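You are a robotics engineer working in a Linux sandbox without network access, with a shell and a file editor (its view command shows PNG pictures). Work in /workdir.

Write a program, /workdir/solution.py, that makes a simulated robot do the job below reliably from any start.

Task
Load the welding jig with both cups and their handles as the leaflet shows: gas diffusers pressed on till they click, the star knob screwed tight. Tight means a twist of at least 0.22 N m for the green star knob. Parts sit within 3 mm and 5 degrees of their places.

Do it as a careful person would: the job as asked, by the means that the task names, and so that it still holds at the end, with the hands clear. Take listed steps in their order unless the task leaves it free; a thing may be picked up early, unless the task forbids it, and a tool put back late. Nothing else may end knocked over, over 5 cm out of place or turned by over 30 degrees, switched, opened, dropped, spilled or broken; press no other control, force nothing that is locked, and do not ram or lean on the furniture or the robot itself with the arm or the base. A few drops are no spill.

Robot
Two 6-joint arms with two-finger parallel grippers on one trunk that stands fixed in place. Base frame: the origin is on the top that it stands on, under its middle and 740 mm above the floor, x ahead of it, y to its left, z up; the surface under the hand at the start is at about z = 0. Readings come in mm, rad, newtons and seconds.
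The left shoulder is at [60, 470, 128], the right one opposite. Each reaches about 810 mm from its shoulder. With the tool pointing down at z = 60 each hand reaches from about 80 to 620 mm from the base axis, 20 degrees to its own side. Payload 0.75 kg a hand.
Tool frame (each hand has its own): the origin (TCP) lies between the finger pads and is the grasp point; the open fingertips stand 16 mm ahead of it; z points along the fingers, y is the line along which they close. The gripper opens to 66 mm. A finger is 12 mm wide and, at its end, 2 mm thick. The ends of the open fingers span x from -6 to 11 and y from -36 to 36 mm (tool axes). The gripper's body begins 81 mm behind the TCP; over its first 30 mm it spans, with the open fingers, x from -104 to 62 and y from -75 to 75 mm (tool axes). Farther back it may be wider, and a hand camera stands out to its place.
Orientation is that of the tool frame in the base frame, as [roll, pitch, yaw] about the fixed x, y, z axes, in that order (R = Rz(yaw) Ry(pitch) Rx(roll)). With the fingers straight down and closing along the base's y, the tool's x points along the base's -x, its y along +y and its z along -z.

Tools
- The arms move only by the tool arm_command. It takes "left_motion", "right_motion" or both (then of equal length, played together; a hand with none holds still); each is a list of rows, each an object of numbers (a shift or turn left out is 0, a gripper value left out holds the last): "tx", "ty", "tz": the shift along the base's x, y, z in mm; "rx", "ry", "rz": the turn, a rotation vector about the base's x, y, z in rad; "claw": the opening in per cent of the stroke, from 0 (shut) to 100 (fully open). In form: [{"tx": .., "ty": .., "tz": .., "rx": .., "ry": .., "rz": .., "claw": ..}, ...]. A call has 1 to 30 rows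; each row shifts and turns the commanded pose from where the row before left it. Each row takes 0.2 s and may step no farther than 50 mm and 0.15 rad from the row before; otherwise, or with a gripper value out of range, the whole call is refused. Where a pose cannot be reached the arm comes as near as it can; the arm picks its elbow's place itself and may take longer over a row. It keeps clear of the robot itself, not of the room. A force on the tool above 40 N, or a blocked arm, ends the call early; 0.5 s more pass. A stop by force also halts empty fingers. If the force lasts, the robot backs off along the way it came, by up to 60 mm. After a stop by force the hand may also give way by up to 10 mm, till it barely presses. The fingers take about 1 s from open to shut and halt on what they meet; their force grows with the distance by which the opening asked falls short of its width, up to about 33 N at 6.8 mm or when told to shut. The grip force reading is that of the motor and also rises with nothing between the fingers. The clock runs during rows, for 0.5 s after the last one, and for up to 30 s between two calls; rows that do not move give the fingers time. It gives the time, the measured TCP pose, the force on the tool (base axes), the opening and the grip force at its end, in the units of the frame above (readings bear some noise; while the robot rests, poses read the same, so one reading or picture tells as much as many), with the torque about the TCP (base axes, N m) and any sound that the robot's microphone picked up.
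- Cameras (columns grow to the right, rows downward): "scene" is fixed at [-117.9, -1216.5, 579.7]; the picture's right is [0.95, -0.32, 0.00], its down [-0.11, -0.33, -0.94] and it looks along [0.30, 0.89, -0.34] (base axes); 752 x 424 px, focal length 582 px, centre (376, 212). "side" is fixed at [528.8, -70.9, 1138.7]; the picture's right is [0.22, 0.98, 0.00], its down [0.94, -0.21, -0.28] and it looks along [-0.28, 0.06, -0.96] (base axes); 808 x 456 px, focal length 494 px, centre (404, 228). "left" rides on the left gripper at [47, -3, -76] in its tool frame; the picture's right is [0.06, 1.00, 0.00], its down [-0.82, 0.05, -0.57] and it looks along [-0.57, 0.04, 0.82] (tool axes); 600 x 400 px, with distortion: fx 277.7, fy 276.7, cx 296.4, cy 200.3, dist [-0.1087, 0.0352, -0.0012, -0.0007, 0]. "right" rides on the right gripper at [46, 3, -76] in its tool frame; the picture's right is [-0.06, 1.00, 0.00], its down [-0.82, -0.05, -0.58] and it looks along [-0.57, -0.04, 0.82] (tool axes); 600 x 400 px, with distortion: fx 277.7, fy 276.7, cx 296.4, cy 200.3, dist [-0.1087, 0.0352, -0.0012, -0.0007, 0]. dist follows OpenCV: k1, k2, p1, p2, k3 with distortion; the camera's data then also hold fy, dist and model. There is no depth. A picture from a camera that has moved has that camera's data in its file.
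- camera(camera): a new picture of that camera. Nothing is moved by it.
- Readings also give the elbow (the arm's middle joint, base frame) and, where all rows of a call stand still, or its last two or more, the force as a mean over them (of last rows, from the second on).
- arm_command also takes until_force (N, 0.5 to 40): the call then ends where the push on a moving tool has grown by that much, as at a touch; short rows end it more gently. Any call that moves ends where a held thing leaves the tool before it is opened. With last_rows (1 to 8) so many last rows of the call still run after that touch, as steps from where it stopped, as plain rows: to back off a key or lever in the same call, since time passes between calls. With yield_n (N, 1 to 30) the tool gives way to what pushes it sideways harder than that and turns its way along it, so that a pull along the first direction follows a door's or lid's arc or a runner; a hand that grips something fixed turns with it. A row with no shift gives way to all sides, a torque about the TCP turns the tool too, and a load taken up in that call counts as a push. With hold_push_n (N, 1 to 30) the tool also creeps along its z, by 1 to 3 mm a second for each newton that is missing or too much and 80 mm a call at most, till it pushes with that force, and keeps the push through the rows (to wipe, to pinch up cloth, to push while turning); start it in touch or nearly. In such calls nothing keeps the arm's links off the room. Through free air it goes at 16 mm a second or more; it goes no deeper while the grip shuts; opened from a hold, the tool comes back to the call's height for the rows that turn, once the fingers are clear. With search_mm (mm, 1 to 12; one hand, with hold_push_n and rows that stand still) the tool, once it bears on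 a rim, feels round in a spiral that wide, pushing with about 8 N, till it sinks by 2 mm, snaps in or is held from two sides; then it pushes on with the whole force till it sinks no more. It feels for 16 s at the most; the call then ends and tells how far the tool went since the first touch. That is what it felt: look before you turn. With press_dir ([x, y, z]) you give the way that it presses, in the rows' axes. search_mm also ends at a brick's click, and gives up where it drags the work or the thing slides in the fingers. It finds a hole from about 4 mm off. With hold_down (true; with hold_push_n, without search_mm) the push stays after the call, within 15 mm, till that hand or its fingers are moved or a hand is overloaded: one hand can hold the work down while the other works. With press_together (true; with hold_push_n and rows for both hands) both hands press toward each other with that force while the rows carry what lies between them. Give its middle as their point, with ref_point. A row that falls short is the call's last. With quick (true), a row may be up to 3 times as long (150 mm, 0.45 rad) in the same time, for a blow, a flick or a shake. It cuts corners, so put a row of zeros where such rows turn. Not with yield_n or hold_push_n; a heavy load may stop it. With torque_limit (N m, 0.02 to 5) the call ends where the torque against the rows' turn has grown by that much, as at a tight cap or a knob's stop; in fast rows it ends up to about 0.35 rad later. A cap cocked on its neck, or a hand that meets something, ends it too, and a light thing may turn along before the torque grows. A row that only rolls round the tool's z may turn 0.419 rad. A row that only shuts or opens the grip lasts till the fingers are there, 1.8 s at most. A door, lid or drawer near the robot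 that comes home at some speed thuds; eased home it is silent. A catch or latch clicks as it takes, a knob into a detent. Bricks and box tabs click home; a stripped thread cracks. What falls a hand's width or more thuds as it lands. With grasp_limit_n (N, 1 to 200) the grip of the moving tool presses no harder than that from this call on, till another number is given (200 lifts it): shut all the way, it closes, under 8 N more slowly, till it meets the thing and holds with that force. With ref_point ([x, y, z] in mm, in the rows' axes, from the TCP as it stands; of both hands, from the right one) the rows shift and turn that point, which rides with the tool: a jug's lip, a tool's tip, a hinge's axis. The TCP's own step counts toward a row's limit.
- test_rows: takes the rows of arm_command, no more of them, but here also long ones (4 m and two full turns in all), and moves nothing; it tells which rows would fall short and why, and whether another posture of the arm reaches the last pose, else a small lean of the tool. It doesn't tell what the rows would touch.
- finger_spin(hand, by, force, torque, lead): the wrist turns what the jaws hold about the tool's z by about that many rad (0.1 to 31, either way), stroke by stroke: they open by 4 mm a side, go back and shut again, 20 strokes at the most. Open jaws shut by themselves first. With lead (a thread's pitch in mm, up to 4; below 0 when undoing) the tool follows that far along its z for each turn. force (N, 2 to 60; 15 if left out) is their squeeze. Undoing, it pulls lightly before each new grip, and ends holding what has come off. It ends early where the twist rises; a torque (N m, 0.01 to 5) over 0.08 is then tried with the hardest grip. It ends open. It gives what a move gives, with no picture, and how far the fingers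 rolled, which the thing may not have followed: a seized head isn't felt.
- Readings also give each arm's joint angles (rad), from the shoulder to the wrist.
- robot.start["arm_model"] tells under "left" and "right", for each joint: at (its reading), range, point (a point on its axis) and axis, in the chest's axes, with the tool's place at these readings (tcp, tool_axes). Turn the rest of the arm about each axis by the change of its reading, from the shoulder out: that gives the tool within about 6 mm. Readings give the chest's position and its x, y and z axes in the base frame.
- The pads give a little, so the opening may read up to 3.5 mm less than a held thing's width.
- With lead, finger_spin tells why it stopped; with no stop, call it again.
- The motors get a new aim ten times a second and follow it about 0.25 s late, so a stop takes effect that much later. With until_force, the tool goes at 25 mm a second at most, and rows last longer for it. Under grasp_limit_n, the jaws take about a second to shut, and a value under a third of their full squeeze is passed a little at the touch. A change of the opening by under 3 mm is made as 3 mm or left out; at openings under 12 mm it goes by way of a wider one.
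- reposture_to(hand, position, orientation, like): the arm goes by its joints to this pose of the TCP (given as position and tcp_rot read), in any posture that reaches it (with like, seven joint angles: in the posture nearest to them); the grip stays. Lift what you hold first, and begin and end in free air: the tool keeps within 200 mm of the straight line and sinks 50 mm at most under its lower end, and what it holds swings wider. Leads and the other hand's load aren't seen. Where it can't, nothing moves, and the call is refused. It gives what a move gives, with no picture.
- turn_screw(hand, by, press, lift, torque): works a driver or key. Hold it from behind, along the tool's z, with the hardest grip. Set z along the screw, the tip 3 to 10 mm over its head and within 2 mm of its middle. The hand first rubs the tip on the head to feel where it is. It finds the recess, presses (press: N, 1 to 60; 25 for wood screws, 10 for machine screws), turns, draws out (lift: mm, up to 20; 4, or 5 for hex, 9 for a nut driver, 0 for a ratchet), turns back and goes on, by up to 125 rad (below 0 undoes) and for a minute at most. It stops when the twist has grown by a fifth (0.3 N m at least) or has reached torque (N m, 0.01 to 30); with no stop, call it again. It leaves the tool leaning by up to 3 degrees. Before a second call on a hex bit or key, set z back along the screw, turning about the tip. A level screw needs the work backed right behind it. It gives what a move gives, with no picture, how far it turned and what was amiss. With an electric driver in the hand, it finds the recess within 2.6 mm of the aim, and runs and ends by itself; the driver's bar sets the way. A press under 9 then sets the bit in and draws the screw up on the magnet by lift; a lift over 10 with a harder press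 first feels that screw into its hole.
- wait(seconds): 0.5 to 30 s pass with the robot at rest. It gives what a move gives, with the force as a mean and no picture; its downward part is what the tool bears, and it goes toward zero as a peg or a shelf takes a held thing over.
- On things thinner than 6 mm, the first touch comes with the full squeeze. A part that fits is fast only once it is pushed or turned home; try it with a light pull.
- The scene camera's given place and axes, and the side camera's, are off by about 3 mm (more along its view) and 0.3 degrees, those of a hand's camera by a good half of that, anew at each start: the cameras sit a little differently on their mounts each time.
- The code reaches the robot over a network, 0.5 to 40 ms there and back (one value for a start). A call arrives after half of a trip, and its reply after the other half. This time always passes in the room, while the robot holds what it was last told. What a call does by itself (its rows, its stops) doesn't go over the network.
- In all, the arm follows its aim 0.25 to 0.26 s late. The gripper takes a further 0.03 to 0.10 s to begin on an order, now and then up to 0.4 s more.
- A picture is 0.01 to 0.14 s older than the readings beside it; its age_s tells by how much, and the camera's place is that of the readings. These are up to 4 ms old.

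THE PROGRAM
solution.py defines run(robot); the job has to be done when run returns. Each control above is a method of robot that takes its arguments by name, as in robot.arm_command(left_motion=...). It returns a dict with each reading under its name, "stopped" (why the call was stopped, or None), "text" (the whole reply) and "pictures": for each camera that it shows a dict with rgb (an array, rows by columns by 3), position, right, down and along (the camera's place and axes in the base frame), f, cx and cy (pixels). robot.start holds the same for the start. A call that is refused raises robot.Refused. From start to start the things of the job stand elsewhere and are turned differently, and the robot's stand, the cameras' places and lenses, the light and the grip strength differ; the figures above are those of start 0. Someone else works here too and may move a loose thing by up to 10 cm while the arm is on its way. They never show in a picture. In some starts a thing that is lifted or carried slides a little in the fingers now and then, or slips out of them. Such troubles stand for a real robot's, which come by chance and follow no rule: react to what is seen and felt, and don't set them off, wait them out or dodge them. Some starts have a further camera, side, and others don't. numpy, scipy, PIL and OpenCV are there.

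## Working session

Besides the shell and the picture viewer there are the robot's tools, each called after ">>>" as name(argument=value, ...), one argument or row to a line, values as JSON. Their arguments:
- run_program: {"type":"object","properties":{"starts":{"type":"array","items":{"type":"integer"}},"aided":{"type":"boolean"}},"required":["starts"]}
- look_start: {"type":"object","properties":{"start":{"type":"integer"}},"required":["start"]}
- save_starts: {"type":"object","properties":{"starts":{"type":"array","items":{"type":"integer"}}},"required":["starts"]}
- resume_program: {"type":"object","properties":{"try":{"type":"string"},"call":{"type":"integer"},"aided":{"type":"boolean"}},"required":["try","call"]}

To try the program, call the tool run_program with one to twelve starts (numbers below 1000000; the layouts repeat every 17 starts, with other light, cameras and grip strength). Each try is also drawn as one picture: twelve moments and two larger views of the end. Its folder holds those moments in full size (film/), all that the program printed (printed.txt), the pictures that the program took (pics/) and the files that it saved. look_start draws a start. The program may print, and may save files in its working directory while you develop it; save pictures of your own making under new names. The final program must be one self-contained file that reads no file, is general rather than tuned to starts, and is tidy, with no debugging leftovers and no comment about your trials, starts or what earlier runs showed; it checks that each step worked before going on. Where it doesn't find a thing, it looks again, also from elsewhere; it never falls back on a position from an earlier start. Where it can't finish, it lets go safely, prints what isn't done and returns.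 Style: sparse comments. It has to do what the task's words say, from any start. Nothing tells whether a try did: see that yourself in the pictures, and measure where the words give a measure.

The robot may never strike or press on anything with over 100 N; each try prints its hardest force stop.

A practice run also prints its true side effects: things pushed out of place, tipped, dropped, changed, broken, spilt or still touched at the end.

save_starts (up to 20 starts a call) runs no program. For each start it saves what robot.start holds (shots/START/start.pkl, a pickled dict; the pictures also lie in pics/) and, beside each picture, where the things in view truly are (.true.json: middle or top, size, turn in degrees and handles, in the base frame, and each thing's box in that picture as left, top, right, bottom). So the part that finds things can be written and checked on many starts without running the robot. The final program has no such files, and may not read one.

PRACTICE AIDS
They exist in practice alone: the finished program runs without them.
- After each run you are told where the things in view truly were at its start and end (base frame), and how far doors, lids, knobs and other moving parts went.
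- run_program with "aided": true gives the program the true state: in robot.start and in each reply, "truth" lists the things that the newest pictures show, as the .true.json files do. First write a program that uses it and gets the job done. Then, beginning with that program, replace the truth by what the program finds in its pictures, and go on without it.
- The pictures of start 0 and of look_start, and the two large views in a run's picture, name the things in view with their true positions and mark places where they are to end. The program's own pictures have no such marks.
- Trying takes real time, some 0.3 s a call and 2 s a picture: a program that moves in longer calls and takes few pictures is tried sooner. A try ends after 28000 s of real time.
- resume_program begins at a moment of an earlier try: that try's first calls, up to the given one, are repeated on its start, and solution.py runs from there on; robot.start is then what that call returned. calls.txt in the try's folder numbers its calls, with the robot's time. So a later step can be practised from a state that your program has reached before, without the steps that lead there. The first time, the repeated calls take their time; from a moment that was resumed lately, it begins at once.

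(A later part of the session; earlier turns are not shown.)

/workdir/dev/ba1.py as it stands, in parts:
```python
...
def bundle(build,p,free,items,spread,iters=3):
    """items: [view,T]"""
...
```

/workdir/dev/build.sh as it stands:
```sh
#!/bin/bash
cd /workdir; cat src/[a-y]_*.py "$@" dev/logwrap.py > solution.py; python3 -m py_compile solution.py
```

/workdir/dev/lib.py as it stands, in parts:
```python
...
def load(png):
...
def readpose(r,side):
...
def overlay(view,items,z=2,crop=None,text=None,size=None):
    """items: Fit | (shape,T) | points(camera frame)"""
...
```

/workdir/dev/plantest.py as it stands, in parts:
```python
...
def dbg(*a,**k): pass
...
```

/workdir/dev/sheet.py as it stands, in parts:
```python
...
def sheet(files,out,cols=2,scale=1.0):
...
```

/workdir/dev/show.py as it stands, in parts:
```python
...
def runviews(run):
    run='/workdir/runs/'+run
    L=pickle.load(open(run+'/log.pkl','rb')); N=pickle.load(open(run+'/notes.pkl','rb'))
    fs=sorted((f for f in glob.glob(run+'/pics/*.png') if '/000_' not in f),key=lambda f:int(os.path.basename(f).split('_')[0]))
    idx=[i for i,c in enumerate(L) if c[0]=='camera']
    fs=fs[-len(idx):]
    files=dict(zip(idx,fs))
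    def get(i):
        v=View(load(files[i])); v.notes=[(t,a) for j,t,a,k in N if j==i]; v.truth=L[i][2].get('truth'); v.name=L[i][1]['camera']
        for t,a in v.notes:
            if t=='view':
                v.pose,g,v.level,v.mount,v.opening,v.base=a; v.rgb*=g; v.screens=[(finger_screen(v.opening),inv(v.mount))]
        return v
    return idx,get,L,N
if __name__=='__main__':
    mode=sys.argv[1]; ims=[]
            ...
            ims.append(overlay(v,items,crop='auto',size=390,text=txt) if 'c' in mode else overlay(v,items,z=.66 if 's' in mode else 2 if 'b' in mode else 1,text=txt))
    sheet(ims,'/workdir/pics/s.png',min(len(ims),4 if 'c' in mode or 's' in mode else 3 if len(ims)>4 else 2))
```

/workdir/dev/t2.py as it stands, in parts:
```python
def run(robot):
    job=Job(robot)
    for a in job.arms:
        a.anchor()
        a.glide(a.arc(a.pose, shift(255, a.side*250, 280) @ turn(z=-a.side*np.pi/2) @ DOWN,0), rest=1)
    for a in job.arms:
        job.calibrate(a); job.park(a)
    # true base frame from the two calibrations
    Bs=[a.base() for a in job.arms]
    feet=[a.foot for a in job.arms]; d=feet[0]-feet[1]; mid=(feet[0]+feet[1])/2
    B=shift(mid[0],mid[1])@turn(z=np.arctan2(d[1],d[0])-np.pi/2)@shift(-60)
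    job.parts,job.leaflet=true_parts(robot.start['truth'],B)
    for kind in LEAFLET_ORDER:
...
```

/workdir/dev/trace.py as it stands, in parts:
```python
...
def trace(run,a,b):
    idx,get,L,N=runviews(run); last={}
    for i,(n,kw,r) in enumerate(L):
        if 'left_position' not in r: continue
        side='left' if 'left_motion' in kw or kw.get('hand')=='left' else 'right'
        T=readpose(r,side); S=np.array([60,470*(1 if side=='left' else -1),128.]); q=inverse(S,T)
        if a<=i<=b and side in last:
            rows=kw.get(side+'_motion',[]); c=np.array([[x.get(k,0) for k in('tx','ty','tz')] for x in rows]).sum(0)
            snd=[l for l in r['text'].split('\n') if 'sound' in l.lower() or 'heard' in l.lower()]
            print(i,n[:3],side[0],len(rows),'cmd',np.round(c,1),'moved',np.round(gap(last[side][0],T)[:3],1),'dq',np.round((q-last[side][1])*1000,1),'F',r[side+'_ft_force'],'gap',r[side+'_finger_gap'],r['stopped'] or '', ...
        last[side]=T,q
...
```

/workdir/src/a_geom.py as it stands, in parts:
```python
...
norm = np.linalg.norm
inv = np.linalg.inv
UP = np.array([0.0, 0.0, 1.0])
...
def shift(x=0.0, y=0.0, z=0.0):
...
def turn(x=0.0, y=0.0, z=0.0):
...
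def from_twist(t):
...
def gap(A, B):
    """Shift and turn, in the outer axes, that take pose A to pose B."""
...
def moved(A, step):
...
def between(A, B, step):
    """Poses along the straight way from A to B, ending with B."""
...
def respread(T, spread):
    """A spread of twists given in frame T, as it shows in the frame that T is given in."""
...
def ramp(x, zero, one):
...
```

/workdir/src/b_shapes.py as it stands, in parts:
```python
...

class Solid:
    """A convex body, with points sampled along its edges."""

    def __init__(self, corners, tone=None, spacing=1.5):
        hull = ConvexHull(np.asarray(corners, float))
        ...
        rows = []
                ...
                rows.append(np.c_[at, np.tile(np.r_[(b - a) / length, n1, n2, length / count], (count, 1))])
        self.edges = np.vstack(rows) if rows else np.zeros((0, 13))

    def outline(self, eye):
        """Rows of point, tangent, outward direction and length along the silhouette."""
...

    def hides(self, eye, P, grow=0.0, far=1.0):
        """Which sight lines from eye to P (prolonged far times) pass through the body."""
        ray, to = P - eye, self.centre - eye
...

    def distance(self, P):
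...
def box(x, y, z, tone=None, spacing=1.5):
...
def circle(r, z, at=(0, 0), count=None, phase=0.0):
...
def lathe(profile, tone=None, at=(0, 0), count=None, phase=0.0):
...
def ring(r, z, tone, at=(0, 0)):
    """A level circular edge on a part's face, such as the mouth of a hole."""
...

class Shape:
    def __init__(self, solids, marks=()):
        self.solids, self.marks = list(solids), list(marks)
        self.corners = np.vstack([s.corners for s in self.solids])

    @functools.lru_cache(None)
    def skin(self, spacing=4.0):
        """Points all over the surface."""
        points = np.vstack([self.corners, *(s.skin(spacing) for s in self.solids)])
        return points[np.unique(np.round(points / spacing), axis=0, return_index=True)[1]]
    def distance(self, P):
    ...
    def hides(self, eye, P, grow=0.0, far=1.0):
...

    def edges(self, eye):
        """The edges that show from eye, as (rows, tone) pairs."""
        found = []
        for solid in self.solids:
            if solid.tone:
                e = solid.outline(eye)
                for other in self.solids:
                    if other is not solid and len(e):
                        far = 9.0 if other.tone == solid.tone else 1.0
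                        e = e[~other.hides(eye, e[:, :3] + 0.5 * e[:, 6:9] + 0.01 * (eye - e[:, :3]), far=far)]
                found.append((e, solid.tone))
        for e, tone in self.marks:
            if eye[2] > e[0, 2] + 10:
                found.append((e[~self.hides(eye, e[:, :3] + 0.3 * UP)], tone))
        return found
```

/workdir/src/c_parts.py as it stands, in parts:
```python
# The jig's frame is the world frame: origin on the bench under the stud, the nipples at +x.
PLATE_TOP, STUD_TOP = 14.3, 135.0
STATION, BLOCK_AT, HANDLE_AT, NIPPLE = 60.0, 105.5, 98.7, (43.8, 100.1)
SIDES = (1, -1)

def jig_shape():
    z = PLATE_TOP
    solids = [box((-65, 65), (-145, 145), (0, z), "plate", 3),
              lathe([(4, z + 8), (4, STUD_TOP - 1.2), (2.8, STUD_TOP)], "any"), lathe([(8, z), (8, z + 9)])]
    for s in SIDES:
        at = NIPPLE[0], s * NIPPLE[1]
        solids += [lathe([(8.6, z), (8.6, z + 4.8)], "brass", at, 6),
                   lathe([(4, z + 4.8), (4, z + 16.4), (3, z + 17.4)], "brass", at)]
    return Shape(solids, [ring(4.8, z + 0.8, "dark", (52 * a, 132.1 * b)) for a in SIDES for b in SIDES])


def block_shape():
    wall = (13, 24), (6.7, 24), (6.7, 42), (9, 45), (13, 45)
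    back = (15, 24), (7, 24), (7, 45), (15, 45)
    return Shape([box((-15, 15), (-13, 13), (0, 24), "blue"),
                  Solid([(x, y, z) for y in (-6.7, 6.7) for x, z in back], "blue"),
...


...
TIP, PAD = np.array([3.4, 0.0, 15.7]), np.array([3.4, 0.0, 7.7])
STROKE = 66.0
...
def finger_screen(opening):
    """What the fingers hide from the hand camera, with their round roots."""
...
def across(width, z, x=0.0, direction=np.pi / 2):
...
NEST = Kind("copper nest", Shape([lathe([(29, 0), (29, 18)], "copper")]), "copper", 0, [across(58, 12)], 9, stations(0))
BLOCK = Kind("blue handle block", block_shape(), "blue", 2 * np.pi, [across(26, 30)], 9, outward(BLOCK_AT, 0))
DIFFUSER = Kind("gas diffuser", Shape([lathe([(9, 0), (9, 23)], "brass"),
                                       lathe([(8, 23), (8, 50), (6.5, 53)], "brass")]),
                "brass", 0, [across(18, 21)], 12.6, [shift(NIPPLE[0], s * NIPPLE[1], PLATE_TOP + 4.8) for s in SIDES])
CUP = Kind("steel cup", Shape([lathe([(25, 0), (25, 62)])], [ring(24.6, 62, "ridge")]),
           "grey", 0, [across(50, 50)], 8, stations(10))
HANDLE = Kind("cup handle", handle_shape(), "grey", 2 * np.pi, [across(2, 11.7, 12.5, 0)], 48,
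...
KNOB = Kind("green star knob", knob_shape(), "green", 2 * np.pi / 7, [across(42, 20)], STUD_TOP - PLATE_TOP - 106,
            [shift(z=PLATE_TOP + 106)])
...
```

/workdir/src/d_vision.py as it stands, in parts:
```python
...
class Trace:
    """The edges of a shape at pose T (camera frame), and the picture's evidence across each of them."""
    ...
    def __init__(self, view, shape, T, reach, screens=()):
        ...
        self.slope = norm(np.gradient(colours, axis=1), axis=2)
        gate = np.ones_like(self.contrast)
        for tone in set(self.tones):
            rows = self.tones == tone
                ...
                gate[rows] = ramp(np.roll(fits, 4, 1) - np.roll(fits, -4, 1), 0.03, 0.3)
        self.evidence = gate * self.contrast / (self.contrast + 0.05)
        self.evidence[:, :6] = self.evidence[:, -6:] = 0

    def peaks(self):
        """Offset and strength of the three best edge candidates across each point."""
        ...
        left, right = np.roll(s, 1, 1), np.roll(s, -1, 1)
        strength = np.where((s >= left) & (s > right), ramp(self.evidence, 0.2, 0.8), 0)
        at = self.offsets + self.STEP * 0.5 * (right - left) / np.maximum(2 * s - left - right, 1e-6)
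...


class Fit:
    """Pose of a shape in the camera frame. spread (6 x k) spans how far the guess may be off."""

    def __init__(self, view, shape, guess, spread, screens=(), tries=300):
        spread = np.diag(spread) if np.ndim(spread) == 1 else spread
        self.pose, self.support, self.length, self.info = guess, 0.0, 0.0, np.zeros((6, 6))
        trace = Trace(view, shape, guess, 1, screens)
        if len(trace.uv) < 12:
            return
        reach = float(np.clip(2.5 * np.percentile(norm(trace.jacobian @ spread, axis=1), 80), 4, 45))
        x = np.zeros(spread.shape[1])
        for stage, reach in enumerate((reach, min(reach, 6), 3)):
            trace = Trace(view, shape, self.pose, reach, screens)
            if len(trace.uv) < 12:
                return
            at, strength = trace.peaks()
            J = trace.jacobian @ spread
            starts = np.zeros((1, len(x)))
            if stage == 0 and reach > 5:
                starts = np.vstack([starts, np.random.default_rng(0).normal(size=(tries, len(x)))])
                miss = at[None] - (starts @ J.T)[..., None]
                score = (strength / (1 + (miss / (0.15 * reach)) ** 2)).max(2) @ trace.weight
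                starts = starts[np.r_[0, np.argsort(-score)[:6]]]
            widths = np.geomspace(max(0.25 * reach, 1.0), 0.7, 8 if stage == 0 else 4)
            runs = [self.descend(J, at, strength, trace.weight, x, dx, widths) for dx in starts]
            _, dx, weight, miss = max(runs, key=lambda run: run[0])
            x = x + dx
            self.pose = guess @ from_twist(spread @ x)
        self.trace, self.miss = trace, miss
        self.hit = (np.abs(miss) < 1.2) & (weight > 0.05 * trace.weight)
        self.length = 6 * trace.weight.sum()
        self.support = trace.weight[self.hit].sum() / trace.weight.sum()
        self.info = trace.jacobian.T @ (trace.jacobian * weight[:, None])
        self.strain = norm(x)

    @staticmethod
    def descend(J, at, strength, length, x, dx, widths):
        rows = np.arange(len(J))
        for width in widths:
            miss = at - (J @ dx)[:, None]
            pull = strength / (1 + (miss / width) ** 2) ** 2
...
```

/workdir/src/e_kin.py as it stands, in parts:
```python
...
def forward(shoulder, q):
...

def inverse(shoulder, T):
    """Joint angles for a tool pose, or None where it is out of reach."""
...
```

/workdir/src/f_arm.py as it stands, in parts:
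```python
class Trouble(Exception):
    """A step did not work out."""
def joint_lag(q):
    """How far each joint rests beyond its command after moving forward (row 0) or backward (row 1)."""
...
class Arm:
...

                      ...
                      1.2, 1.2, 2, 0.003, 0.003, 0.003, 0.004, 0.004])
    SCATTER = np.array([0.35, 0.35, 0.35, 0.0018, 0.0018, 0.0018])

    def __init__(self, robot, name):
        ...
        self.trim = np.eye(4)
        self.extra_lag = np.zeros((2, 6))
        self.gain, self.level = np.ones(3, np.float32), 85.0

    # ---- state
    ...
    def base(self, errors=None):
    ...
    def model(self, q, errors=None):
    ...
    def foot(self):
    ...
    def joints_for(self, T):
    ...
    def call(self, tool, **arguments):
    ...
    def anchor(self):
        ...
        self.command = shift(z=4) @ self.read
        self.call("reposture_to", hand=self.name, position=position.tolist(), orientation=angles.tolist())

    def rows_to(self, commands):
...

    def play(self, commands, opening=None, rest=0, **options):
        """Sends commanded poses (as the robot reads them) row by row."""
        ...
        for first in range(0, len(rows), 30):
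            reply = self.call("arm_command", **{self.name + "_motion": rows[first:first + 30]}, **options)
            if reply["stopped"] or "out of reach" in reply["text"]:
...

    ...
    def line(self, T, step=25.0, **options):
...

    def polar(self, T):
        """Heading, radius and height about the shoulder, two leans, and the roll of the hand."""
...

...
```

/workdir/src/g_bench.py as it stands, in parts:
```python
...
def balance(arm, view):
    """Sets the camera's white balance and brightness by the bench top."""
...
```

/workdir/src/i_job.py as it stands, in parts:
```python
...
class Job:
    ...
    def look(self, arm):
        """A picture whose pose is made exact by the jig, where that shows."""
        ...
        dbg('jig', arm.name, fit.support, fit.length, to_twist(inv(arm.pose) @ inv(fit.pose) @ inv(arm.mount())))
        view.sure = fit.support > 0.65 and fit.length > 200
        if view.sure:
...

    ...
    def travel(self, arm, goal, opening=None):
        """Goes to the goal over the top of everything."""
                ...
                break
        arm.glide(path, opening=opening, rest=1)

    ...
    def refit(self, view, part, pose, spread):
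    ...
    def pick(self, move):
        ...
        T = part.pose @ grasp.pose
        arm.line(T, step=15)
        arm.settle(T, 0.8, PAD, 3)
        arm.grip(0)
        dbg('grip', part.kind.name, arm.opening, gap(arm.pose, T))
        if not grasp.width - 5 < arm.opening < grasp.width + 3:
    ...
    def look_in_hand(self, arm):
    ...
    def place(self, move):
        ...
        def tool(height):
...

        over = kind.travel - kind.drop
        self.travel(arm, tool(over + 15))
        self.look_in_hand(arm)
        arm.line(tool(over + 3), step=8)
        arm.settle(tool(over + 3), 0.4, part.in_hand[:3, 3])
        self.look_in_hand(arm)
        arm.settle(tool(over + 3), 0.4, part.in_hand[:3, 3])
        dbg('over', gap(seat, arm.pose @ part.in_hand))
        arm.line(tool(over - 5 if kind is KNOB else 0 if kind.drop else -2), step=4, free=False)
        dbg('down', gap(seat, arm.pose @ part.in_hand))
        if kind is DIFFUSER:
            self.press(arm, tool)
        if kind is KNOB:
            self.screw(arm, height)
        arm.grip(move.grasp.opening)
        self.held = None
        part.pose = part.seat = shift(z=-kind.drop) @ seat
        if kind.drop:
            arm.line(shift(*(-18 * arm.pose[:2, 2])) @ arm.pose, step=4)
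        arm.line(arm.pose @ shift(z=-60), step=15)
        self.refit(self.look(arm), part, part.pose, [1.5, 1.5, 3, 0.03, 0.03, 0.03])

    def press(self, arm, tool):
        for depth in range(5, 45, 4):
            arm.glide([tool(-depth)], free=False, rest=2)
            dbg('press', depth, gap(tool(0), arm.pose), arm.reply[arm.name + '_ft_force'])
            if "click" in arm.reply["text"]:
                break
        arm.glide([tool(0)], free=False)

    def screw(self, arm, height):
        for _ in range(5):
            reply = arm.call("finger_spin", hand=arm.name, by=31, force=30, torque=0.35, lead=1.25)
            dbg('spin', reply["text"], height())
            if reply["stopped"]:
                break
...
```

```bash
cd /workdir/dev; cat plot.py; cat > joints.py <<'E'
from show import *
def jointlog(run):
    L=pickle.load(open('/workdir/runs/'+run+'/log.pkl','rb')); cmd={}; out=[]; last={}
    for i,(n,kw,r) in enumerate(L):
        if 'left_position' not in r: continue
        side='left' if 'left_motion' in kw or kw.get('hand')=='left' else 'right'
        S=np.array([60,470*(1 if side=='left' else -1),128.]); q=inverse(S,readpose(r,side))
        if n=='reposture_to':
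            T=shift(*kw['position']); T[:3,:3]=Rotation.from_euler('xyz',kw['orientation']).as_matrix(); cmd[side]=T
        elif n=='arm_command' and side in cmd:
            c0=inverse(S,cmd[side]); cs=[]
            for x in kw[side+'_motion']: cmd[side]=moved(cmd[side],np.array([x.get(k,0) for k in('tx','ty','tz','rx','ry','rz')],float)); cs.append(inverse(S,cmd[side]))
            out.append(dict(i=i,side=side,n=len(cs),q0=last[side],q=q,c0=c0,c=cs[-1],cs=cs,t=r['clock'],claw='claw' in kw[side+'_motion'][0]))
            if r['stopped']: cmd[side]=readpose(r,side)
        last[side]=q
    return out
if __name__=='__main__':
    D=[d for r in ['008_start2','008_start16'] for d in jointlog(r) if d['n']==1]
    im=np.full((900,1500,3),255,np.uint8)
    for j in range(6):
        ox,oy=250+500*(j%3),225+450*(j//3); k=[25,9,12,20,18,18][j]
        cv2.line(im,(ox-240,oy),(ox+240,oy),(0,0,0)); cv2.line(im,(ox,oy-220),(ox,oy+220),(0,0,0))
        for t in range(-25,26,5): 
            if abs(t*k)<240: cv2.putText(im,str(t),(ox+t*k-6,oy+14),0,.35,(0,0,0)); cv2.line(im,(ox+t*k,oy-3),(ox+t*k,oy+3),(0,0,0))
        for t in(-5,5): cv2.line(im,(ox-4,oy-t*20),(ox+4,oy-t*20),(0,0,0))
        for n,d in enumerate(D):
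            x=(d['c']+joint_lag(d['q']).mean(0)-d['q0'])[j]*1000; y=(d['q']-d['q0'])[j]*1000
            cv2.circle(im,(int(ox+x*k),int(oy-y*20)),3,[(255,0,0),(0,150,0),(0,0,255),(200,0,200)][n*4//len(D)],-1)
    cv2.imwrite('/workdir/pics/s.png',im)
E
python3 joints.py
```

```text
import numpy as np, cv2
def plots(panels,out,cols=3,w=330,h=230):
    ims=[]
    for title,series in panels:
        im=np.full((h,w,3),255,np.uint8)
        X=np.concatenate([s[0] for s in series]); Y=np.concatenate([s[1] for s in series])
        x0,x1,y0,y1=X.min(),X.max()+1e-9,Y.min(),Y.max()+1e-9
        for k,s in enumerate(series):
            c=[(200,0,0),(0,0,220),(0,150,0),(0,140,200),(150,0,150),(0,0,0)][k%6]
            P=np.c_[35+(np.array(s[0])-x0)/(x1-x0)*(w-45),h-18-(np.array(s[1])-y0)/(y1-y0)*(h-36)].astype(np.int32)
            if len(s)<3: cv2.polylines(im,[P],False,c,1,cv2.LINE_AA)
            for p in P: cv2.circle(im,tuple(map(int,p)),2,c,-1)
        for t,p in((title,(60,12)),(f'{y1:.3g}',(0,22)),(f'{y0:.3g}',(0,h-18)),(f'{x0:.3g}',(30,h-3)),(f'{x1:.3g}',(w-40,h-3))): cv2.putText(im,t,p,0,.38,(0,0,0),1,cv2.LINE_AA)
        ims.append(im)
    from sheet import sheet
    sheet(ims,out,cols,1)
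```

View /workdir/pics/s.png

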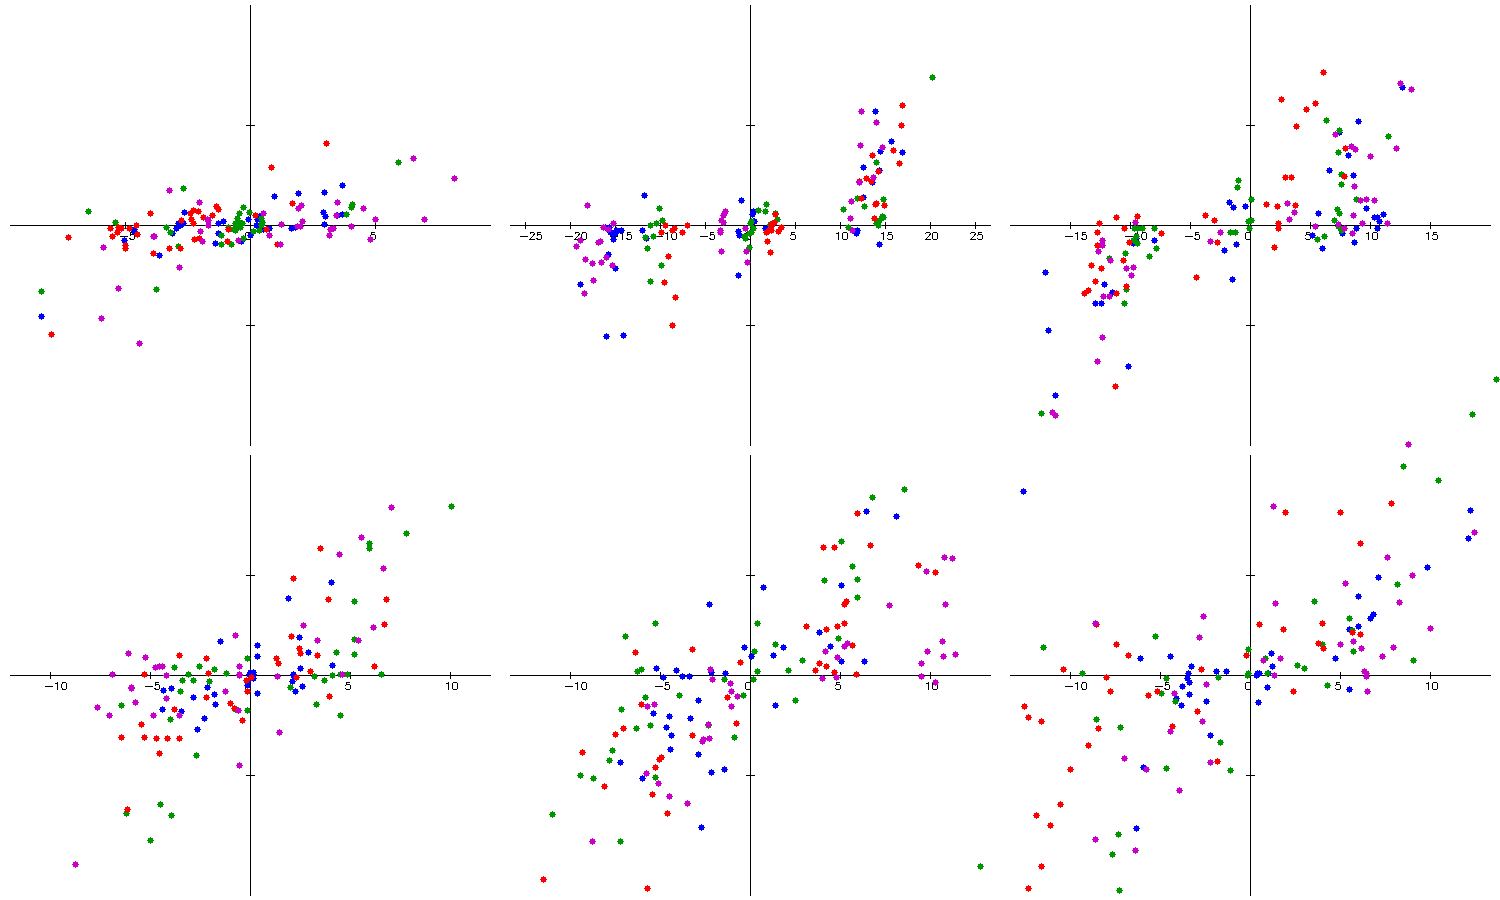

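```bash
cd /workdir && python3 - <<'E'
p='src/b_shapes.py'; s=open(p).read()
a=s.index('    def outline'); b=s.index('    def hides(self, eye, P, grow=0.0, far=1.0):\n        """Which')
s=s[:a]+'''    def edges_from(self, eye):
        """The silhouette and the creases that face the eye, as rows of point, tangent, outward direction, length."""
        e = self.edges
        ray = eye - e[:, :3]
        ray /= norm(ray, axis=1)[:, None]
        a, b = (ray * e[:, 6:9]).sum(1), (ray * e[:, 9:12]).sum(1)
        out = np.cross(e[:, 3:6], ray)
        out *= (np.sign((out * (e[:, 6:9] + e[:, 9:12])).sum(1) + 1e-9) / (norm(out, axis=1) + 1e-9))[:, None]
        rows = np.c_[e[:, :6], out, e[:, 12]]
        rows[self.sharp, :3] -= BEVEL / 2 * (e[self.sharp, 6:9] + e[self.sharp, 9:12])
        return rows[(a > 0) != (b > 0)], rows[(a > 0.12) & (b > 0.12) & self.sharp]

'''+s[b:]
s=s.replace('''        self.edges = np.vstack(rows) if rows else np.zeros((0, 13))
''','''        self.edges = np.vstack(rows) if rows else np.zeros((0, 13))
        self.sharp = (self.edges[:, 6:9] * self.edges[:, 9:12]).sum(1) < 0.5
''')
s=s.replace('''class Solid:''','''BEVEL = 0.5


class Solid:''')
s=s.replace('''        self.corners = np.vstack([s.corners for s in self.solids])
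''','''        self.corners = np.vstack([s.corners for s in self.solids])
        for solid, other in itertools.permutations(self.solids, 2):
            e = solid.edges
            for way in (0.2, -0.2):
                solid.sharp &= other.distance(e[:, :3] + way * (e[:, 6:9] - e[:, 9:12])) > 0
''')
a=s.index('    def edges(self, eye)')
s=s[:a]+'''    def edges(self, eye):
        """The edges that show from eye, as (rows, tone) pairs."""
        found = []
        for solid in self.solids:
            if solid.tone:
                e, creases = solid.edges_from(eye)
                for other in self.solids:
                    if other is not solid and len(e):
                        far = 9.0 if other.tone == solid.tone else 1.0
                        e = e[~other.hides(eye, e[:, :3] + 0.9 * e[:, 6:9] + 0.01 * (eye - e[:, :3]), far=far)]
                found.append((e, solid.tone))
                if norm(eye - solid.centre) < 210:
                    found.append((creases[~self.hides(eye, creases[:, :3], -BEVEL)], "any"))
        for e, tone in self.marks:
            if eye[2] > e[0, 2] + 10:
                found.append((e[~self.hides(eye, e[:, :3] + BEVEL * UP)], tone))
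        return found


'''
s=s.replace('''class Shape:''','''def border(x, y, z, tone):
    """A level rectangular edge, sampled sparsely so that its length does not outweigh finer marks."""
    rows = []
    for k, (out, half) in enumerate([(x, y), (y, x)] * 2):
        R = turn(z=k * np.pi / 2)[:3, :3]
        rows += [np.r_[R @ (out, along, z), R[:, 1], R[:, 0], 1.2] for along in np.arange(2 - half, half - 1, 4)]
    return np.array(rows), tone


class Shape:''')
open(p,'w').write(s)

p='src/d_vision.py'; s=open(p).read()
s=s.replace('''        self.evidence = gate * self.contrast / (self.contrast + 0.05)
''','''        self.evidence = (0.4 + 0.6 * gate) * ramp(self.contrast / (self.contrast + 0.05), 0.2, 0.8)
''')
s=s.replace('ramp(self.evidence, 0.2, 0.8), 0)','self.evidence, 0)')
s=s.replace('''        gate = np.ones_like(self.contrast)
''','''        gate = np.full(self.contrast.shape, 0.7)
''')
a=s.index('class Fit:'); b=s.index('    @staticmethod\n    def descend')
s=s[:a]+'''class Fit:
    """Pose of a shape in the camera frame. spread (6 x k) spans how far the guess may be off."""

    def __init__(self, view, shape, guess, spread, screens=(), tries=300):
        self.view, self.shape, self.guess, self.screens = view, shape, guess, screens
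        self.spread = np.diag(spread) if np.ndim(spread) == 1 else spread
        self.pose, self.support, self.length, self.score, self.info = guess, 0.0, 0.0, -np.inf, np.zeros((6, 6))
        trace = Trace(view, shape, guess, 1, screens)
        if len(trace.uv) < 12:
            return
        reach = float(np.clip(2.5 * np.percentile(norm(trace.jacobian @ self.spread, axis=1), 80), 4, 45))
        for x in self.stage(np.zeros(self.spread.shape[1]), reach, tries):
            for narrower in [0.4 * reach] * (reach > 15) + [min(reach, 5), 3]:
                x = self.stage(x, narrower, tries // 2, last=narrower == 3)[0]

    def stage(self, x, reach, tries, last=False):
        """Searches reach pixels round the pose x; gives the best few distinct results."""
        trace = Trace(self.view, self.shape, self.guess @ from_twist(self.spread @ x), reach, self.screens)
        if len(trace.uv) < 12:
            return [x]
        at, strength = trace.peaks()
        J = trace.jacobian @ self.spread
        metric = J.T @ J / len(J)
        starts = np.zeros((1, len(x)))
        if reach > 5:
            scatter = np.linalg.cholesky(inv(np.eye(len(x)) + metric / (0.6 * reach) ** 2))
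            starts = np.vstack([starts, np.random.default_rng(0).normal(size=(tries, len(x))) @ scatter.T * 1.2])
            miss = at[None] - (starts @ J.T)[..., None]
            score = (strength / (1 + (miss / (0.15 * reach)) ** 2)).max(2) @ trace.weight
            starts = starts[np.r_[0, np.argsort(-score)[:8]]]
        widths = np.geomspace(max(0.25 * reach, 1.0), 0.7, 8 if reach > 5 else 4)
        runs = sorted((self.descend(J, at, strength, trace.weight, x, dx, widths) for dx in starts), key=lambda r: -r[0])
        score, dx, weight, miss = runs[0]
        if last and score > self.score:
            self.score, self.pose = score, self.guess @ from_twist(self.spread @ (x + dx))
            self.trace, self.hit = trace, (np.abs(miss) < 1.2) & (weight > 0.05 * trace.weight)
            self.length = 6 * trace.weight.sum()
            self.support = trace.weight[self.hit].sum() / trace.weight.sum()
            self.info = trace.jacobian.T @ (trace.jacobian * weight[:, None])
        distinct = []
        for other, dx, _, _ in runs:
            if other >= score - 0.3 * abs(score) and all((dx - d) @ metric @ (dx - d) > 4 for d in distinct):
                distinct.append(dx)
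        return [x + dx for dx in distinct[:3]]

'''+s[b:]
open(p,'w').write(s)
E
cd dev; cat > ba8.py <<'E'
from show import *
from ba1 import bundle
def jig(p):
    z=16
    S=[box((-65,65),(-145,145),(0,z)),lathe([(p['tr'],z+9),(p['tr'],p['tz']-1),(p['tr']-1,p['tz'])],'any',(p['tx'],0)),lathe([(7,z),(7,z+8)])]
    for s in SIDES:
        at=p['nx'],s*p['ny']
        S+=[lathe([(p['hr'],z),(p['hr'],z+p['hz'])],'brass',at,6),lathe([(p['nr'],z+p['hz']),(p['nr'],z+p['nz']-1),(p['nr']-1,z+p['nz'])],'brass',at)]
        if p.get('py'):
            S+=[lathe([(p['qr'],z),(p['qr'],z+p['qz']-1.2),(p['qr']-1.2,z+p['qz'])],'any',(0,s*p['qy']))]
            S+=[lathe([(p['pr'],z),(p['pr'],z+p['pz']-1),(p['pr']-1,z+p['pz'])],'any',(a*p['px'],s*p['py'])) for a in SIDES]
    return Shape(S,[border(p['bx'],p['by'],z-.3,'plate')]+[ring(p['sr'],z+p['sz'],'dark',(a*p['sx'],b*p['sy'])) for a in SIDES for b in SIDES])
if __name__=='__main__':
    p=dict(tr=4,tz=136,tx=0,nx=44,ny=100,hr=8.8,hz=4,nr=4,nz=16.5,bx=64.8,by=144.8,sr=4.8,sz=.1,sx=52,sy=132)
    sh=jig(p); items=[]
    for run in ['009_start3','009_start9']:
        idx,get,L,N=runviews(run)
        for i in idx[:10]:
            v=get(i); t=time.time(); f=Fit(v,sh,inv(v.pose),respread(v.pose,[10,10,10,.03,.03,.03]),tries=600); print(i,'%.2f %d %.2fs'%(f.support,f.length,time.time()-t),end='; ')
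            if f.support>.8: items.append([v,f.pose])
    for run in ['008_start2','008_start16']:
        idx,get,L,N=runviews(run)
        for i in idx:
            v=get(i); a=[a for t,a in v.notes if t=='jig'][0]
            if a[1]<.8 or a[2]<600: continue
            r=[c[2] for c in L[:i] if 'left_position' in c[2]][-1]
            v.screens=[(finger_screen(66),inv(v.pose)@readpose(r,v.name))]; balance(type('a',(),dict(gain=1))(),v)
            f=Fit(v,sh,a[7],[2,2,2,.01,.01,.01]); print(i,'%.2f'%f.support,end='; '); items.append([v,f.pose])
    print(len(items))
    p.update(qr=6,qz=9,qy=60,pr=3,pz=8.5,px=7,py=111.3)
    F=bundle(jig,p,[k for k in p if k not in('sy','sz')],items,[2,2,2,.01,.01,.01],4)
E
export OMP_NUM_THREADS=1 OPENBLAS_NUM_THREADS=1; time python3 ba8.py
```

```text
5 0.24 442 0.17s; 6 0.95 407 0.08s; 8 0.92 524 0.08s; 10 0.95 397 0.06s; 12 0.93 622 0.08s; 14 0.96 567 0.08s; 16 0.18 439 0.08s; 17 0.96 405 0.08s; 19 0.96 560 0.08s; 21 0.96 412 0.07s; 5 0.29 429 0.16s; 6 0.94 383 0.08s; 8 0.80 536 0.08s; 10 0.86 354 0.12s; 12 0.73 629 0.11s; 14 0.84 545 0.14s; 16 0.19 434 0.12s; 17 0.97 428 0.08s; 19 0.98 500 0.08s; 21 0.98 514 0.08s; 5 0.97; 7 0.94; 9 0.98; 11 0.93; 13 0.93; 66 0.98; 77 0.98; 79 0.97; 81 0.95; 83 0.98; 85 0.92; 138 0.93; 5 0.96; 7 0.97; 9 0.97; 11 0.93; 13 0.93; 66 0.95; 77 0.96; 79 0.97; 81 0.97; 83 0.99; 85 0.89; 138 0.97; 38
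{'tr': (3.91, 0.04), 'tz': (135.41, 0.33), 'tx': (0.18, 0.1), 'nx': (43.25, 0.09), 'ny': (99.86, 0.1), 'hr': (8.83, 0.07), 'hz': (4.75, 0.29), 'nr': (3.86, 0.18), 'nz': (16.88, 0.37), 'bx': (64.71, 0.07), 'by': (144.72, 0.08), 'sr': (4.68, 0.04), 'sx': (51.93, 0.08), 'qr': (6.03, 0.09), 'qz': (9.17, 0.4), 'qy': (60.01, 0.12), 'pr': (3.02, 0.07), 'pz': (8.47, 0.36), 'px': (6.98, 0.08), 'py': (111.48, 0.11)} support [0.95 0.94 0.96 0.93 0.95 0.92 0.94 0.96 0.95 0.89 0.88 0.95 0.97 0.97 0.97 0.94 0.95 0.97 0.95 0.97 0.96 0.96 0.93 0.98 0.94 0.95 0.95 0.96 0.96 0.98 0.96 0.96 0.93 0.97 0.95 0.95 0.92 0.98]
real	0m47.225s
user	0m46.813s
sys	0m0.324s
```

```bash
cd /workdir/dev; export OMP_NUM_THREADS=1 OPENBLAS_NUM_THREADS=1; sed -i 's/nx=44,ny=100,hr=8.8,hz=4,nr=4,nz=16.5,bx=64.8,by=144.8,sr=4.8/nx=42.7,ny=100,hr=9,hz=5,nr=4,nz=17,bx=64.7,by=144.7,sr=4.7/; s/py=111.3/py=111.8/' ba8.py; cat >> ba8.py <<'E'
    sheet([overlay(items[k][0],[F[k]],z=1.3) for k in (9,10,11,3)],'/workdir/pics/s.png',2)
E
python3 ba8.py | tail -1
```

```text
{'tr': (3.91, 0.04), 'tz': (135.3, 0.33), 'tx': (0.19, 0.1), 'nx': (43.1, 0.09), 'ny': (99.86, 0.09), 'hr': (9.07, 0.05), 'hz': (4.18, 0.24), 'nr': (4.0, 0.17), 'nz': (16.76, 0.35), 'bx': (64.69, 0.07), 'by': (144.71, 0.08), 'sr': (4.67, 0.04), 'sx': (51.9, 0.08), 'qr': (6.04, 0.09), 'qz': (9.08, 0.39), 'qy': (60.02, 0.12), 'pr': (3.03, 0.07), 'pz': (8.43, 0.36), 'px': (6.98, 0.08), 'py': (111.49, 0.11)} support [0.95 0.93 0.96 0.93 0.95 0.91 0.94 0.96 0.94 0.94 0.92 0.88 0.95 0.97 0.97 0.96 0.94 0.95 0.96 0.96 0.96 0.97 0.97 0.93 0.98 0.95 0.95 0.95 0.96 0.96 0.98 0.97 0.96 0.93 0.97 0.95 0.95 0.93 0.98]
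```

View /workdir/pics/s.png

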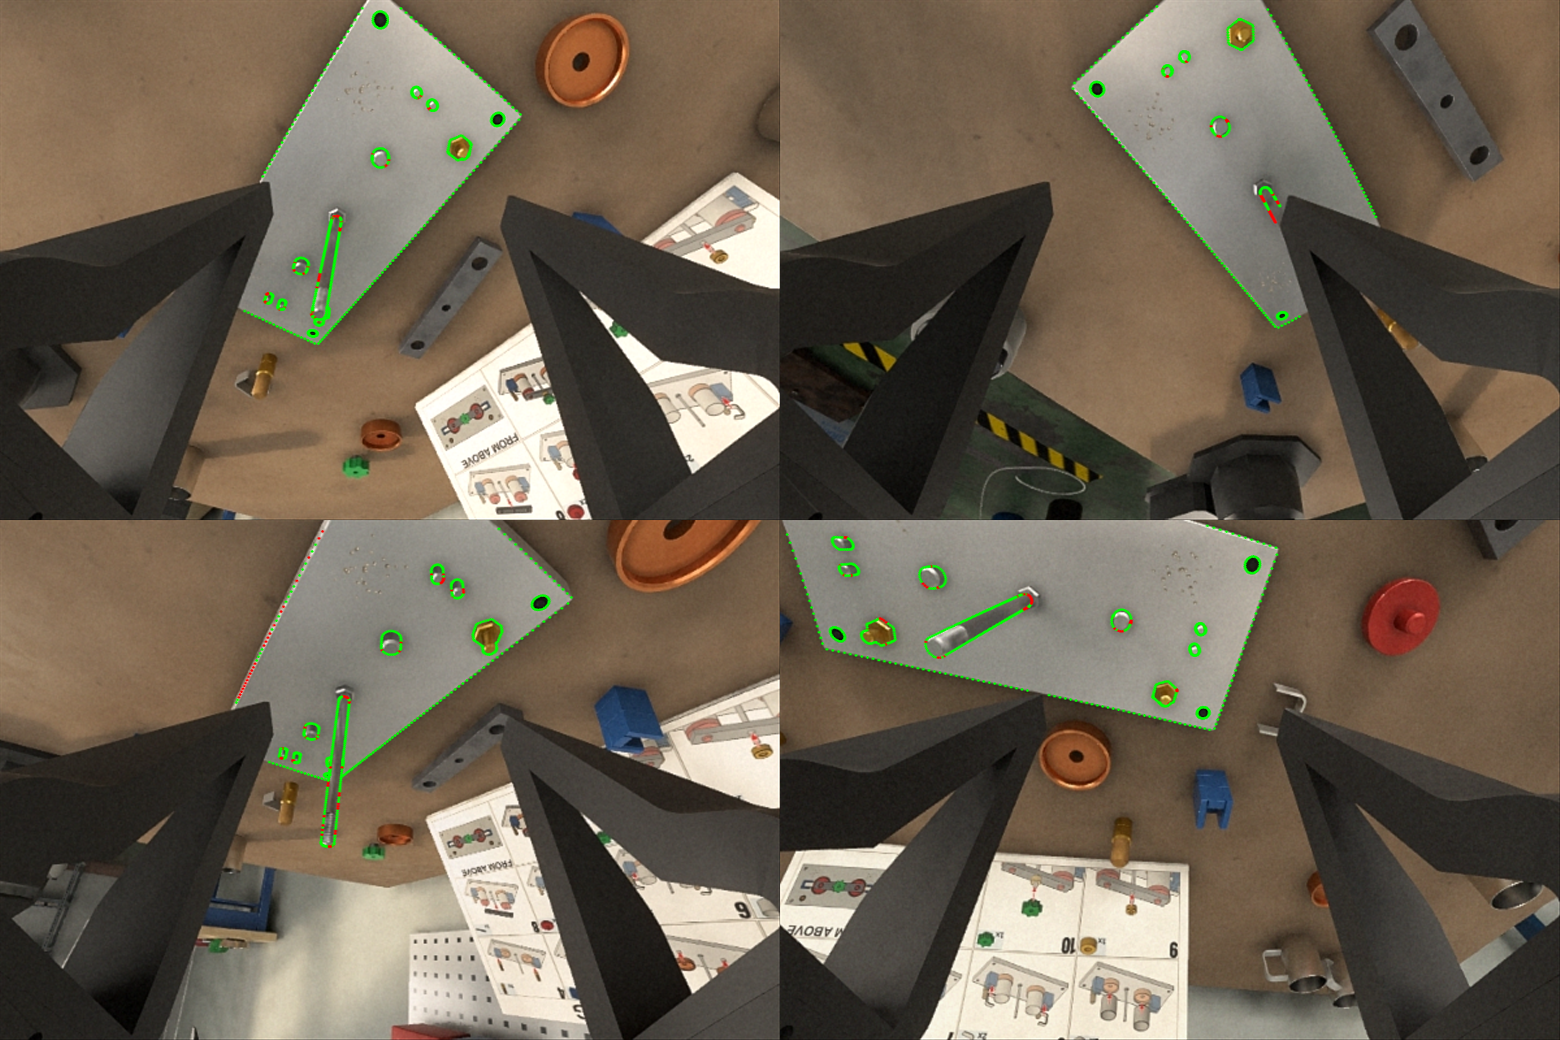

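```bash
cd /workdir && python3 - <<'E'
p='src/c_parts.py'; s=open(p).read()
s=s.replace('14.3, 135.0','16.0, 135.5').replace('60.0, 105.5, 98.7, (43.8, 100.1)','60.0, 106.0, 98.7, (43.0, 100.0)')
a=s.index('def jig_shape'); b=s.index('def block_shape')
s=s[:a]+'''def jig_shape():
    def pin(r, bottom, top, at, tone="any"):
        return lathe([(r, bottom), (r, top - 1.1), (r - 1.1, top)], tone, at)

    z = PLATE_TOP
    solids = [box((-65, 65), (-145, 145), (0, z)), lathe([(7, z), (7, z + 8)]), pin(3.95, z + 9, STUD_TOP, (0, 0))]
    for s in SIDES:
        at = NIPPLE[0], s * NIPPLE[1]
        solids += [lathe([(9.1, z), (9.1, z + 4)], "brass", at, 6), pin(4, z + 4, z + 17, at, "brass"),
                   pin(6, z, z + 9, (0, s * STATION)), *(pin(3, z, z + 8.5, (7 * a, s * 111.5)) for a in SIDES)]
    screws = [ring(4.7, z + 0.1, "dark", (52 * a, 132 * b)) for a in SIDES for b in SIDES]
    return Shape(solids, [border(64.7, 144.7, z - 0.3, "plate"), *screws])


'''+s[b:]
s=s.replace('[across(26, 30)], 9','[across(26, 16, 4.5)], 8.5').replace('[across(18, 21)], 12.6','[across(18, 12.5)], 13').replace('PLATE_TOP + 4.8','PLATE_TOP + 4').replace('across(50, 50)','across(50, 42)')
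open(p,'w').write(s)

p='src/f_arm.py'; s=open(p).read()
s=s.replace('''    SCATTER =''','''    STIFFNESS = np.array([43, 265, 227, 78, 37, 10.4]) * 1000
    SCATTER =''')
s=s.replace('''        self.extra_lag = np.zeros((2, 6))
''','''        self.extra_lag = np.zeros((2, 6))
        self.load = 0.0
''')
a=s.index('    def play('); b=s.index('    def polar(')
s=s[:a]+'''    def play(self, commands, opening=None, **options):
        """Sends commanded poses (as the robot reads them) row by row."""
        rows = self.rows_to(commands)
        if opening is not None:
            rows[0]["claw"] = float(np.clip(100 * opening / STROKE, 0, 100))
        for first in range(0, len(rows), 30):
            reply = self.call("arm_command", **{self.name + "_motion": rows[first:first + 30]}, **options)
            if reply["stopped"] or "out of reach" in reply["text"]:
                self.command = self.read
                raise Trouble(f"the {self.name} arm stopped: {reply['stopped'] or 'out of reach'}")
        self.command = commands[-1]

    def command_for(self, q, way):
        """The command that brings the joints to rest at q, each moving its way (1, -1, or 0 to stay)."""
        forth, back = joint_lag(q) + self.extra_lag
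        sag = -self.load * jacobian(q, PAD)[2] / self.STIFFNESS if self.load else 0
        return forward(self.shoulder, q - sag - (forth + back) / 2 - way * (forth - back) / 2)

    def follow(self, path, free=True, **options):
        """Moves through joint positions, leading each joint by its friction, and eases off at the end."""
        at, way, commands = self.q.copy(), np.zeros(6), []
        for q in path:
            moving = np.abs(q - at) > 0.0005
            at, way = np.where(moving, q, at), np.where(moving, np.sign(q - at), way)
            commands.append(self.command_for(q, way))
        self.play(commands + commands[-1:] * 2 + [self.command_for(path[-1], 0)], **options)
        if free:
            self.extra_lag += 0.35 * np.clip(self.q - path[-1], -0.005, 0.005) * [way > 0, way < 0]

    def glide(self, poses, **options):
        path = [self.joints_for(T) for T in poses]
        if any(q is None for q in path):
            raise Trouble(f"the {self.name} arm cannot reach")
        self.follow(path, **options)

    def line(self, T, step=25.0, **options):
        self.glide(between(self.pose, T, step), **options)

    def grip(self, opening, **options):
        self.play([self.command], opening, **options)

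    def settle(self, T, point, tolerance=0.35, tries=8):
        """Nudges until point (tool frame) is where tool pose T puts it. Each joint that moves adds scatter,
        so only those move that are needed."""
        scale = np.array([tolerance, tolerance, 0.9, 0.014, 0.014, 0.01])
        for _ in range(tries):
            error = gap(self.pose @ shift(*point), T @ shift(*point)) / scale
            dbg('nudge', error * scale)
            if norm(error[:2]) < 1 and np.abs(error[2:]).max() < 1:
                return
            J = np.kron(np.eye(2), self.base()[:3, :3]) @ jacobian(self.q + self.errors[:6], point) / scale[:, None]
            options = []
            for used in list(itertools.product((0, 1), repeat=6))[1:]:
                step = np.linalg.lstsq(J * used, error, rcond=None)[0]
                options.append((norm(J @ step - error) ** 2 + norm(0.0008 * J * used) ** 2, list(step)))
            self.follow([self.q + min(options)[1]])

'''+s[b:]
open(p,'w').write(s)

p='src/e_kin.py'; s=open(p).read()
s=s.replace('''def inverse(''','''def jacobian(q, point):
    here = forward(UP, q) @ shift(*point)
    return np.array([gap(here, forward(UP, q + dq) @ shift(*point)) for dq in np.eye(6) * 1e-4]).T * 1e4


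def inverse(''')
open(p,'w').write(s)

p='src/i_job.py'; s=open(p).read()
s=s.replace('opening=opening, rest=1)','opening=opening)')
s=s.replace('''        arm.line(T, step=15)
        arm.settle(T, 0.8, PAD, 3)
        arm.grip(0)
''','''        arm.line(shift(z=1) @ T, step=15)
        arm.settle(T, PAD, 0.9)
        arm.grip(0)
        self.refit(self.look(arm), part, part.pose, [1, 1, 0.5, 0.003, 0.003, 0.03 if part.kind.period else 1e-4])
''')
s=s.replace('fit.support > 0.65 and fit.length > 200','fit.support > 0.75 and fit.length > 150')
a=s.index('        over = kind.travel'); b=s.index('        if kind is DIFFUSER')
s=s[:a]+'''        over = kind.travel - kind.drop
        aside = shift(*(seat[:3, 0] * (3 if kind is BLOCK else 0)))
        self.travel(arm, aside @ tool(over + 16))
        self.look_in_hand(arm)
        arm.line(aside @ tool(over + 5), step=8)
        self.look_in_hand(arm)
        touch = arm.joints_for(tool(over))
        dip = np.eye(6)[1] * 3 / norm(seat[:2, 3] - arm.foot[:2])
        arm.settle(arm.model(touch - dip) @ arm.trim, part.in_hand[:3, 3])
        dbg('over', gap(seat, arm.pose @ part.in_hand))
        arm.follow([arm.q + 2 * dip], free=False)
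        dbg('dip', gap(seat, arm.pose @ part.in_hand))
        self.look_in_hand(arm)
        if kind is not KNOB:
            arm.line(tool(0 if kind.drop else -1.5), step=4, free=False)
        dbg('down', gap(seat, arm.pose @ part.in_hand))
        self.look_in_hand(arm)
'''+s[b:]
a=s.index('    def press('); b=s.index('    def screw(')
s=s[:a]+'''    def press(self, arm, tool):
        for push in range(5, 35, 5):
            if norm(gap(tool(0), arm.pose)[:2]) > 3:
                break
            arm.load = -push
            arm.glide([tool(0)], free=False)
            dbg('press', push, gap(tool(0), arm.pose), arm.reply[arm.name + '_ft_force'], "click" in arm.reply["text"])
            if "click" in arm.reply["text"]:
                break
        arm.load = 0
        arm.follow([arm.q], free=False)

'''+s[b:]
s=s.replace('arm.line(arm.pose @ shift(z=-60), step=15)','arm.line(arm.pose @ shift(z=-65), step=15)')
open(p,'w').write(s)
p='dev/t2.py'; s=open(p).read()
s=s.replace(',0), rest=1)',',0))')
open(p,'w').write(s)
E
dev/build.sh dev/truth.py dev/t2.py; cd dev; export OMP_NUM_THREADS=1 OPENBLAS_NUM_THREADS=1; python3 plantest2.py
```

```text
 0 r 0.9 r 2.1 l 1.9 r 4.3 r 1.8 l 1.8 l 0.1 r 0.1 l 4.1 r 6.3 l 0.0 r 0.0 r 1.7 l 1.7 r 0.1 8s
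 1 r 0.7 r 1.0 r 0.1  XXX  r 1.7 l 1.8 r 0.1 l 0.8 l 4.0 r 4.7 r 0.0 r 3.8 r 0.1 l 2.5 r 0.1 6s
 2 l 0.9 r 2.4 l 2.7 l 5.1 r 1.8 l 1.8 l 0.1 r 0.1 r 4.1 l 4.2 r 0.0 l 0.0 r 0.1 l 3.2 r 0.1 8s
 3 l 1.0 r 1.4 r 0.6 l 0.7 r 1.8 l 1.9 r 0.1 l 0.1 l 4.1 r 5.0 r 0.0 l 0.0 l 0.2 l 0.2 r 0.0 5s
 4 l 0.8 r 6.9 r 0.5  XXX  l 1.8 r 1.9 r 0.1 l 0.1 l 4.1 r 6.8 l 0.0 r 0.0 l 0.2 l 0.2 r 0.7 7s
 5 r 0.8  XXX  r 0.1 r 0.6 r 1.7 r 2.9 l 0.1 r 0.1 r 4.1  XXX  r 0.0 l 0.3 r 0.2 l 1.8 l 1.6 6s
 6 r 0.8 r 2.4 r 0.1  XXX  r 1.8 l 1.8 l 0.1 r 0.1 r 4.1 l 6.9 l 0.0 r 0.0 r 0.1 l 0.9 r 0.1 5s
 7 r 0.9 l 8.4 l 0.4 r 2.6 r 1.8 l 1.9 l 0.1 r 0.1 r 4.1  XXX  r 0.0 l 2.2 r 2.1 l 1.8 r 0.0 6s
 8 l 0.9 r 7.6 l 0.4 r 0.7 l 1.8 r 1.8 r 0.1 l 0.1 l 4.1  XXX  r 0.0 l 0.0 l 0.2 l 0.2 r 1.5 4s
 9 l 1.0 r 1.1 r 0.5 l 4.3 r 1.8 l 1.8 r 0.1 l 0.1 l 4.1 r 4.1 l 0.0 r 0.0 r 0.2 l 1.8 r 0.0 4s
10 r 0.7 r 4.1 r 0.3 r 3.8 r 1.7 l 2.1 r 0.1 r 0.7 r 4.1  XXX  r 0.0 r 2.1 r 1.8 r 0.2 r 0.1 6s
11 r 0.8  XXX  r 0.2 r 4.1 r 1.7 r 4.0 l 0.1 r 0.1 r 4.1  XXX  l 0.3 r 0.8 r 0.1 l 1.8 r 0.0 7s
12 r 0.8 r 3.4 r 0.6 l 0.8 r 1.8 l 2.2 l 0.1 r 0.1 r 4.1 l 6.7 r 0.0 l 0.0 r 0.1 r 0.2 r 0.0 4s
13 r 0.7  XXX  r 0.3  XXX  r 1.7  XXX  r 0.1 l 1.5 l 4.0  XXX  r 0.0 r 1.4 l 3.4 r 1.6 r 0.1 5s
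14 l 0.8 l 2.3 l 0.2  XXX  l 1.8 r 1.8 r 0.0 l 0.1 l 4.1 r 6.3 l 0.0 r 1.5 l 0.2 l 0.3 r 0.8 5s
15 l 0.8  XXX  l 0.8  XXX  l 1.7 l 1.9 r 0.1 l 0.1  XXX   XXX  l 0.0 r 0.5 r 2.3 l 0.3 r 2.1 8s
16 l 0.8 l 2.0 l 0.1 r 7.6 r 1.8 l 1.8 r 0.0 l 0.1 l 4.1 r 7.3 r 0.0 l 0.0 l 0.1 l 0.2 r 1.0 6s
```

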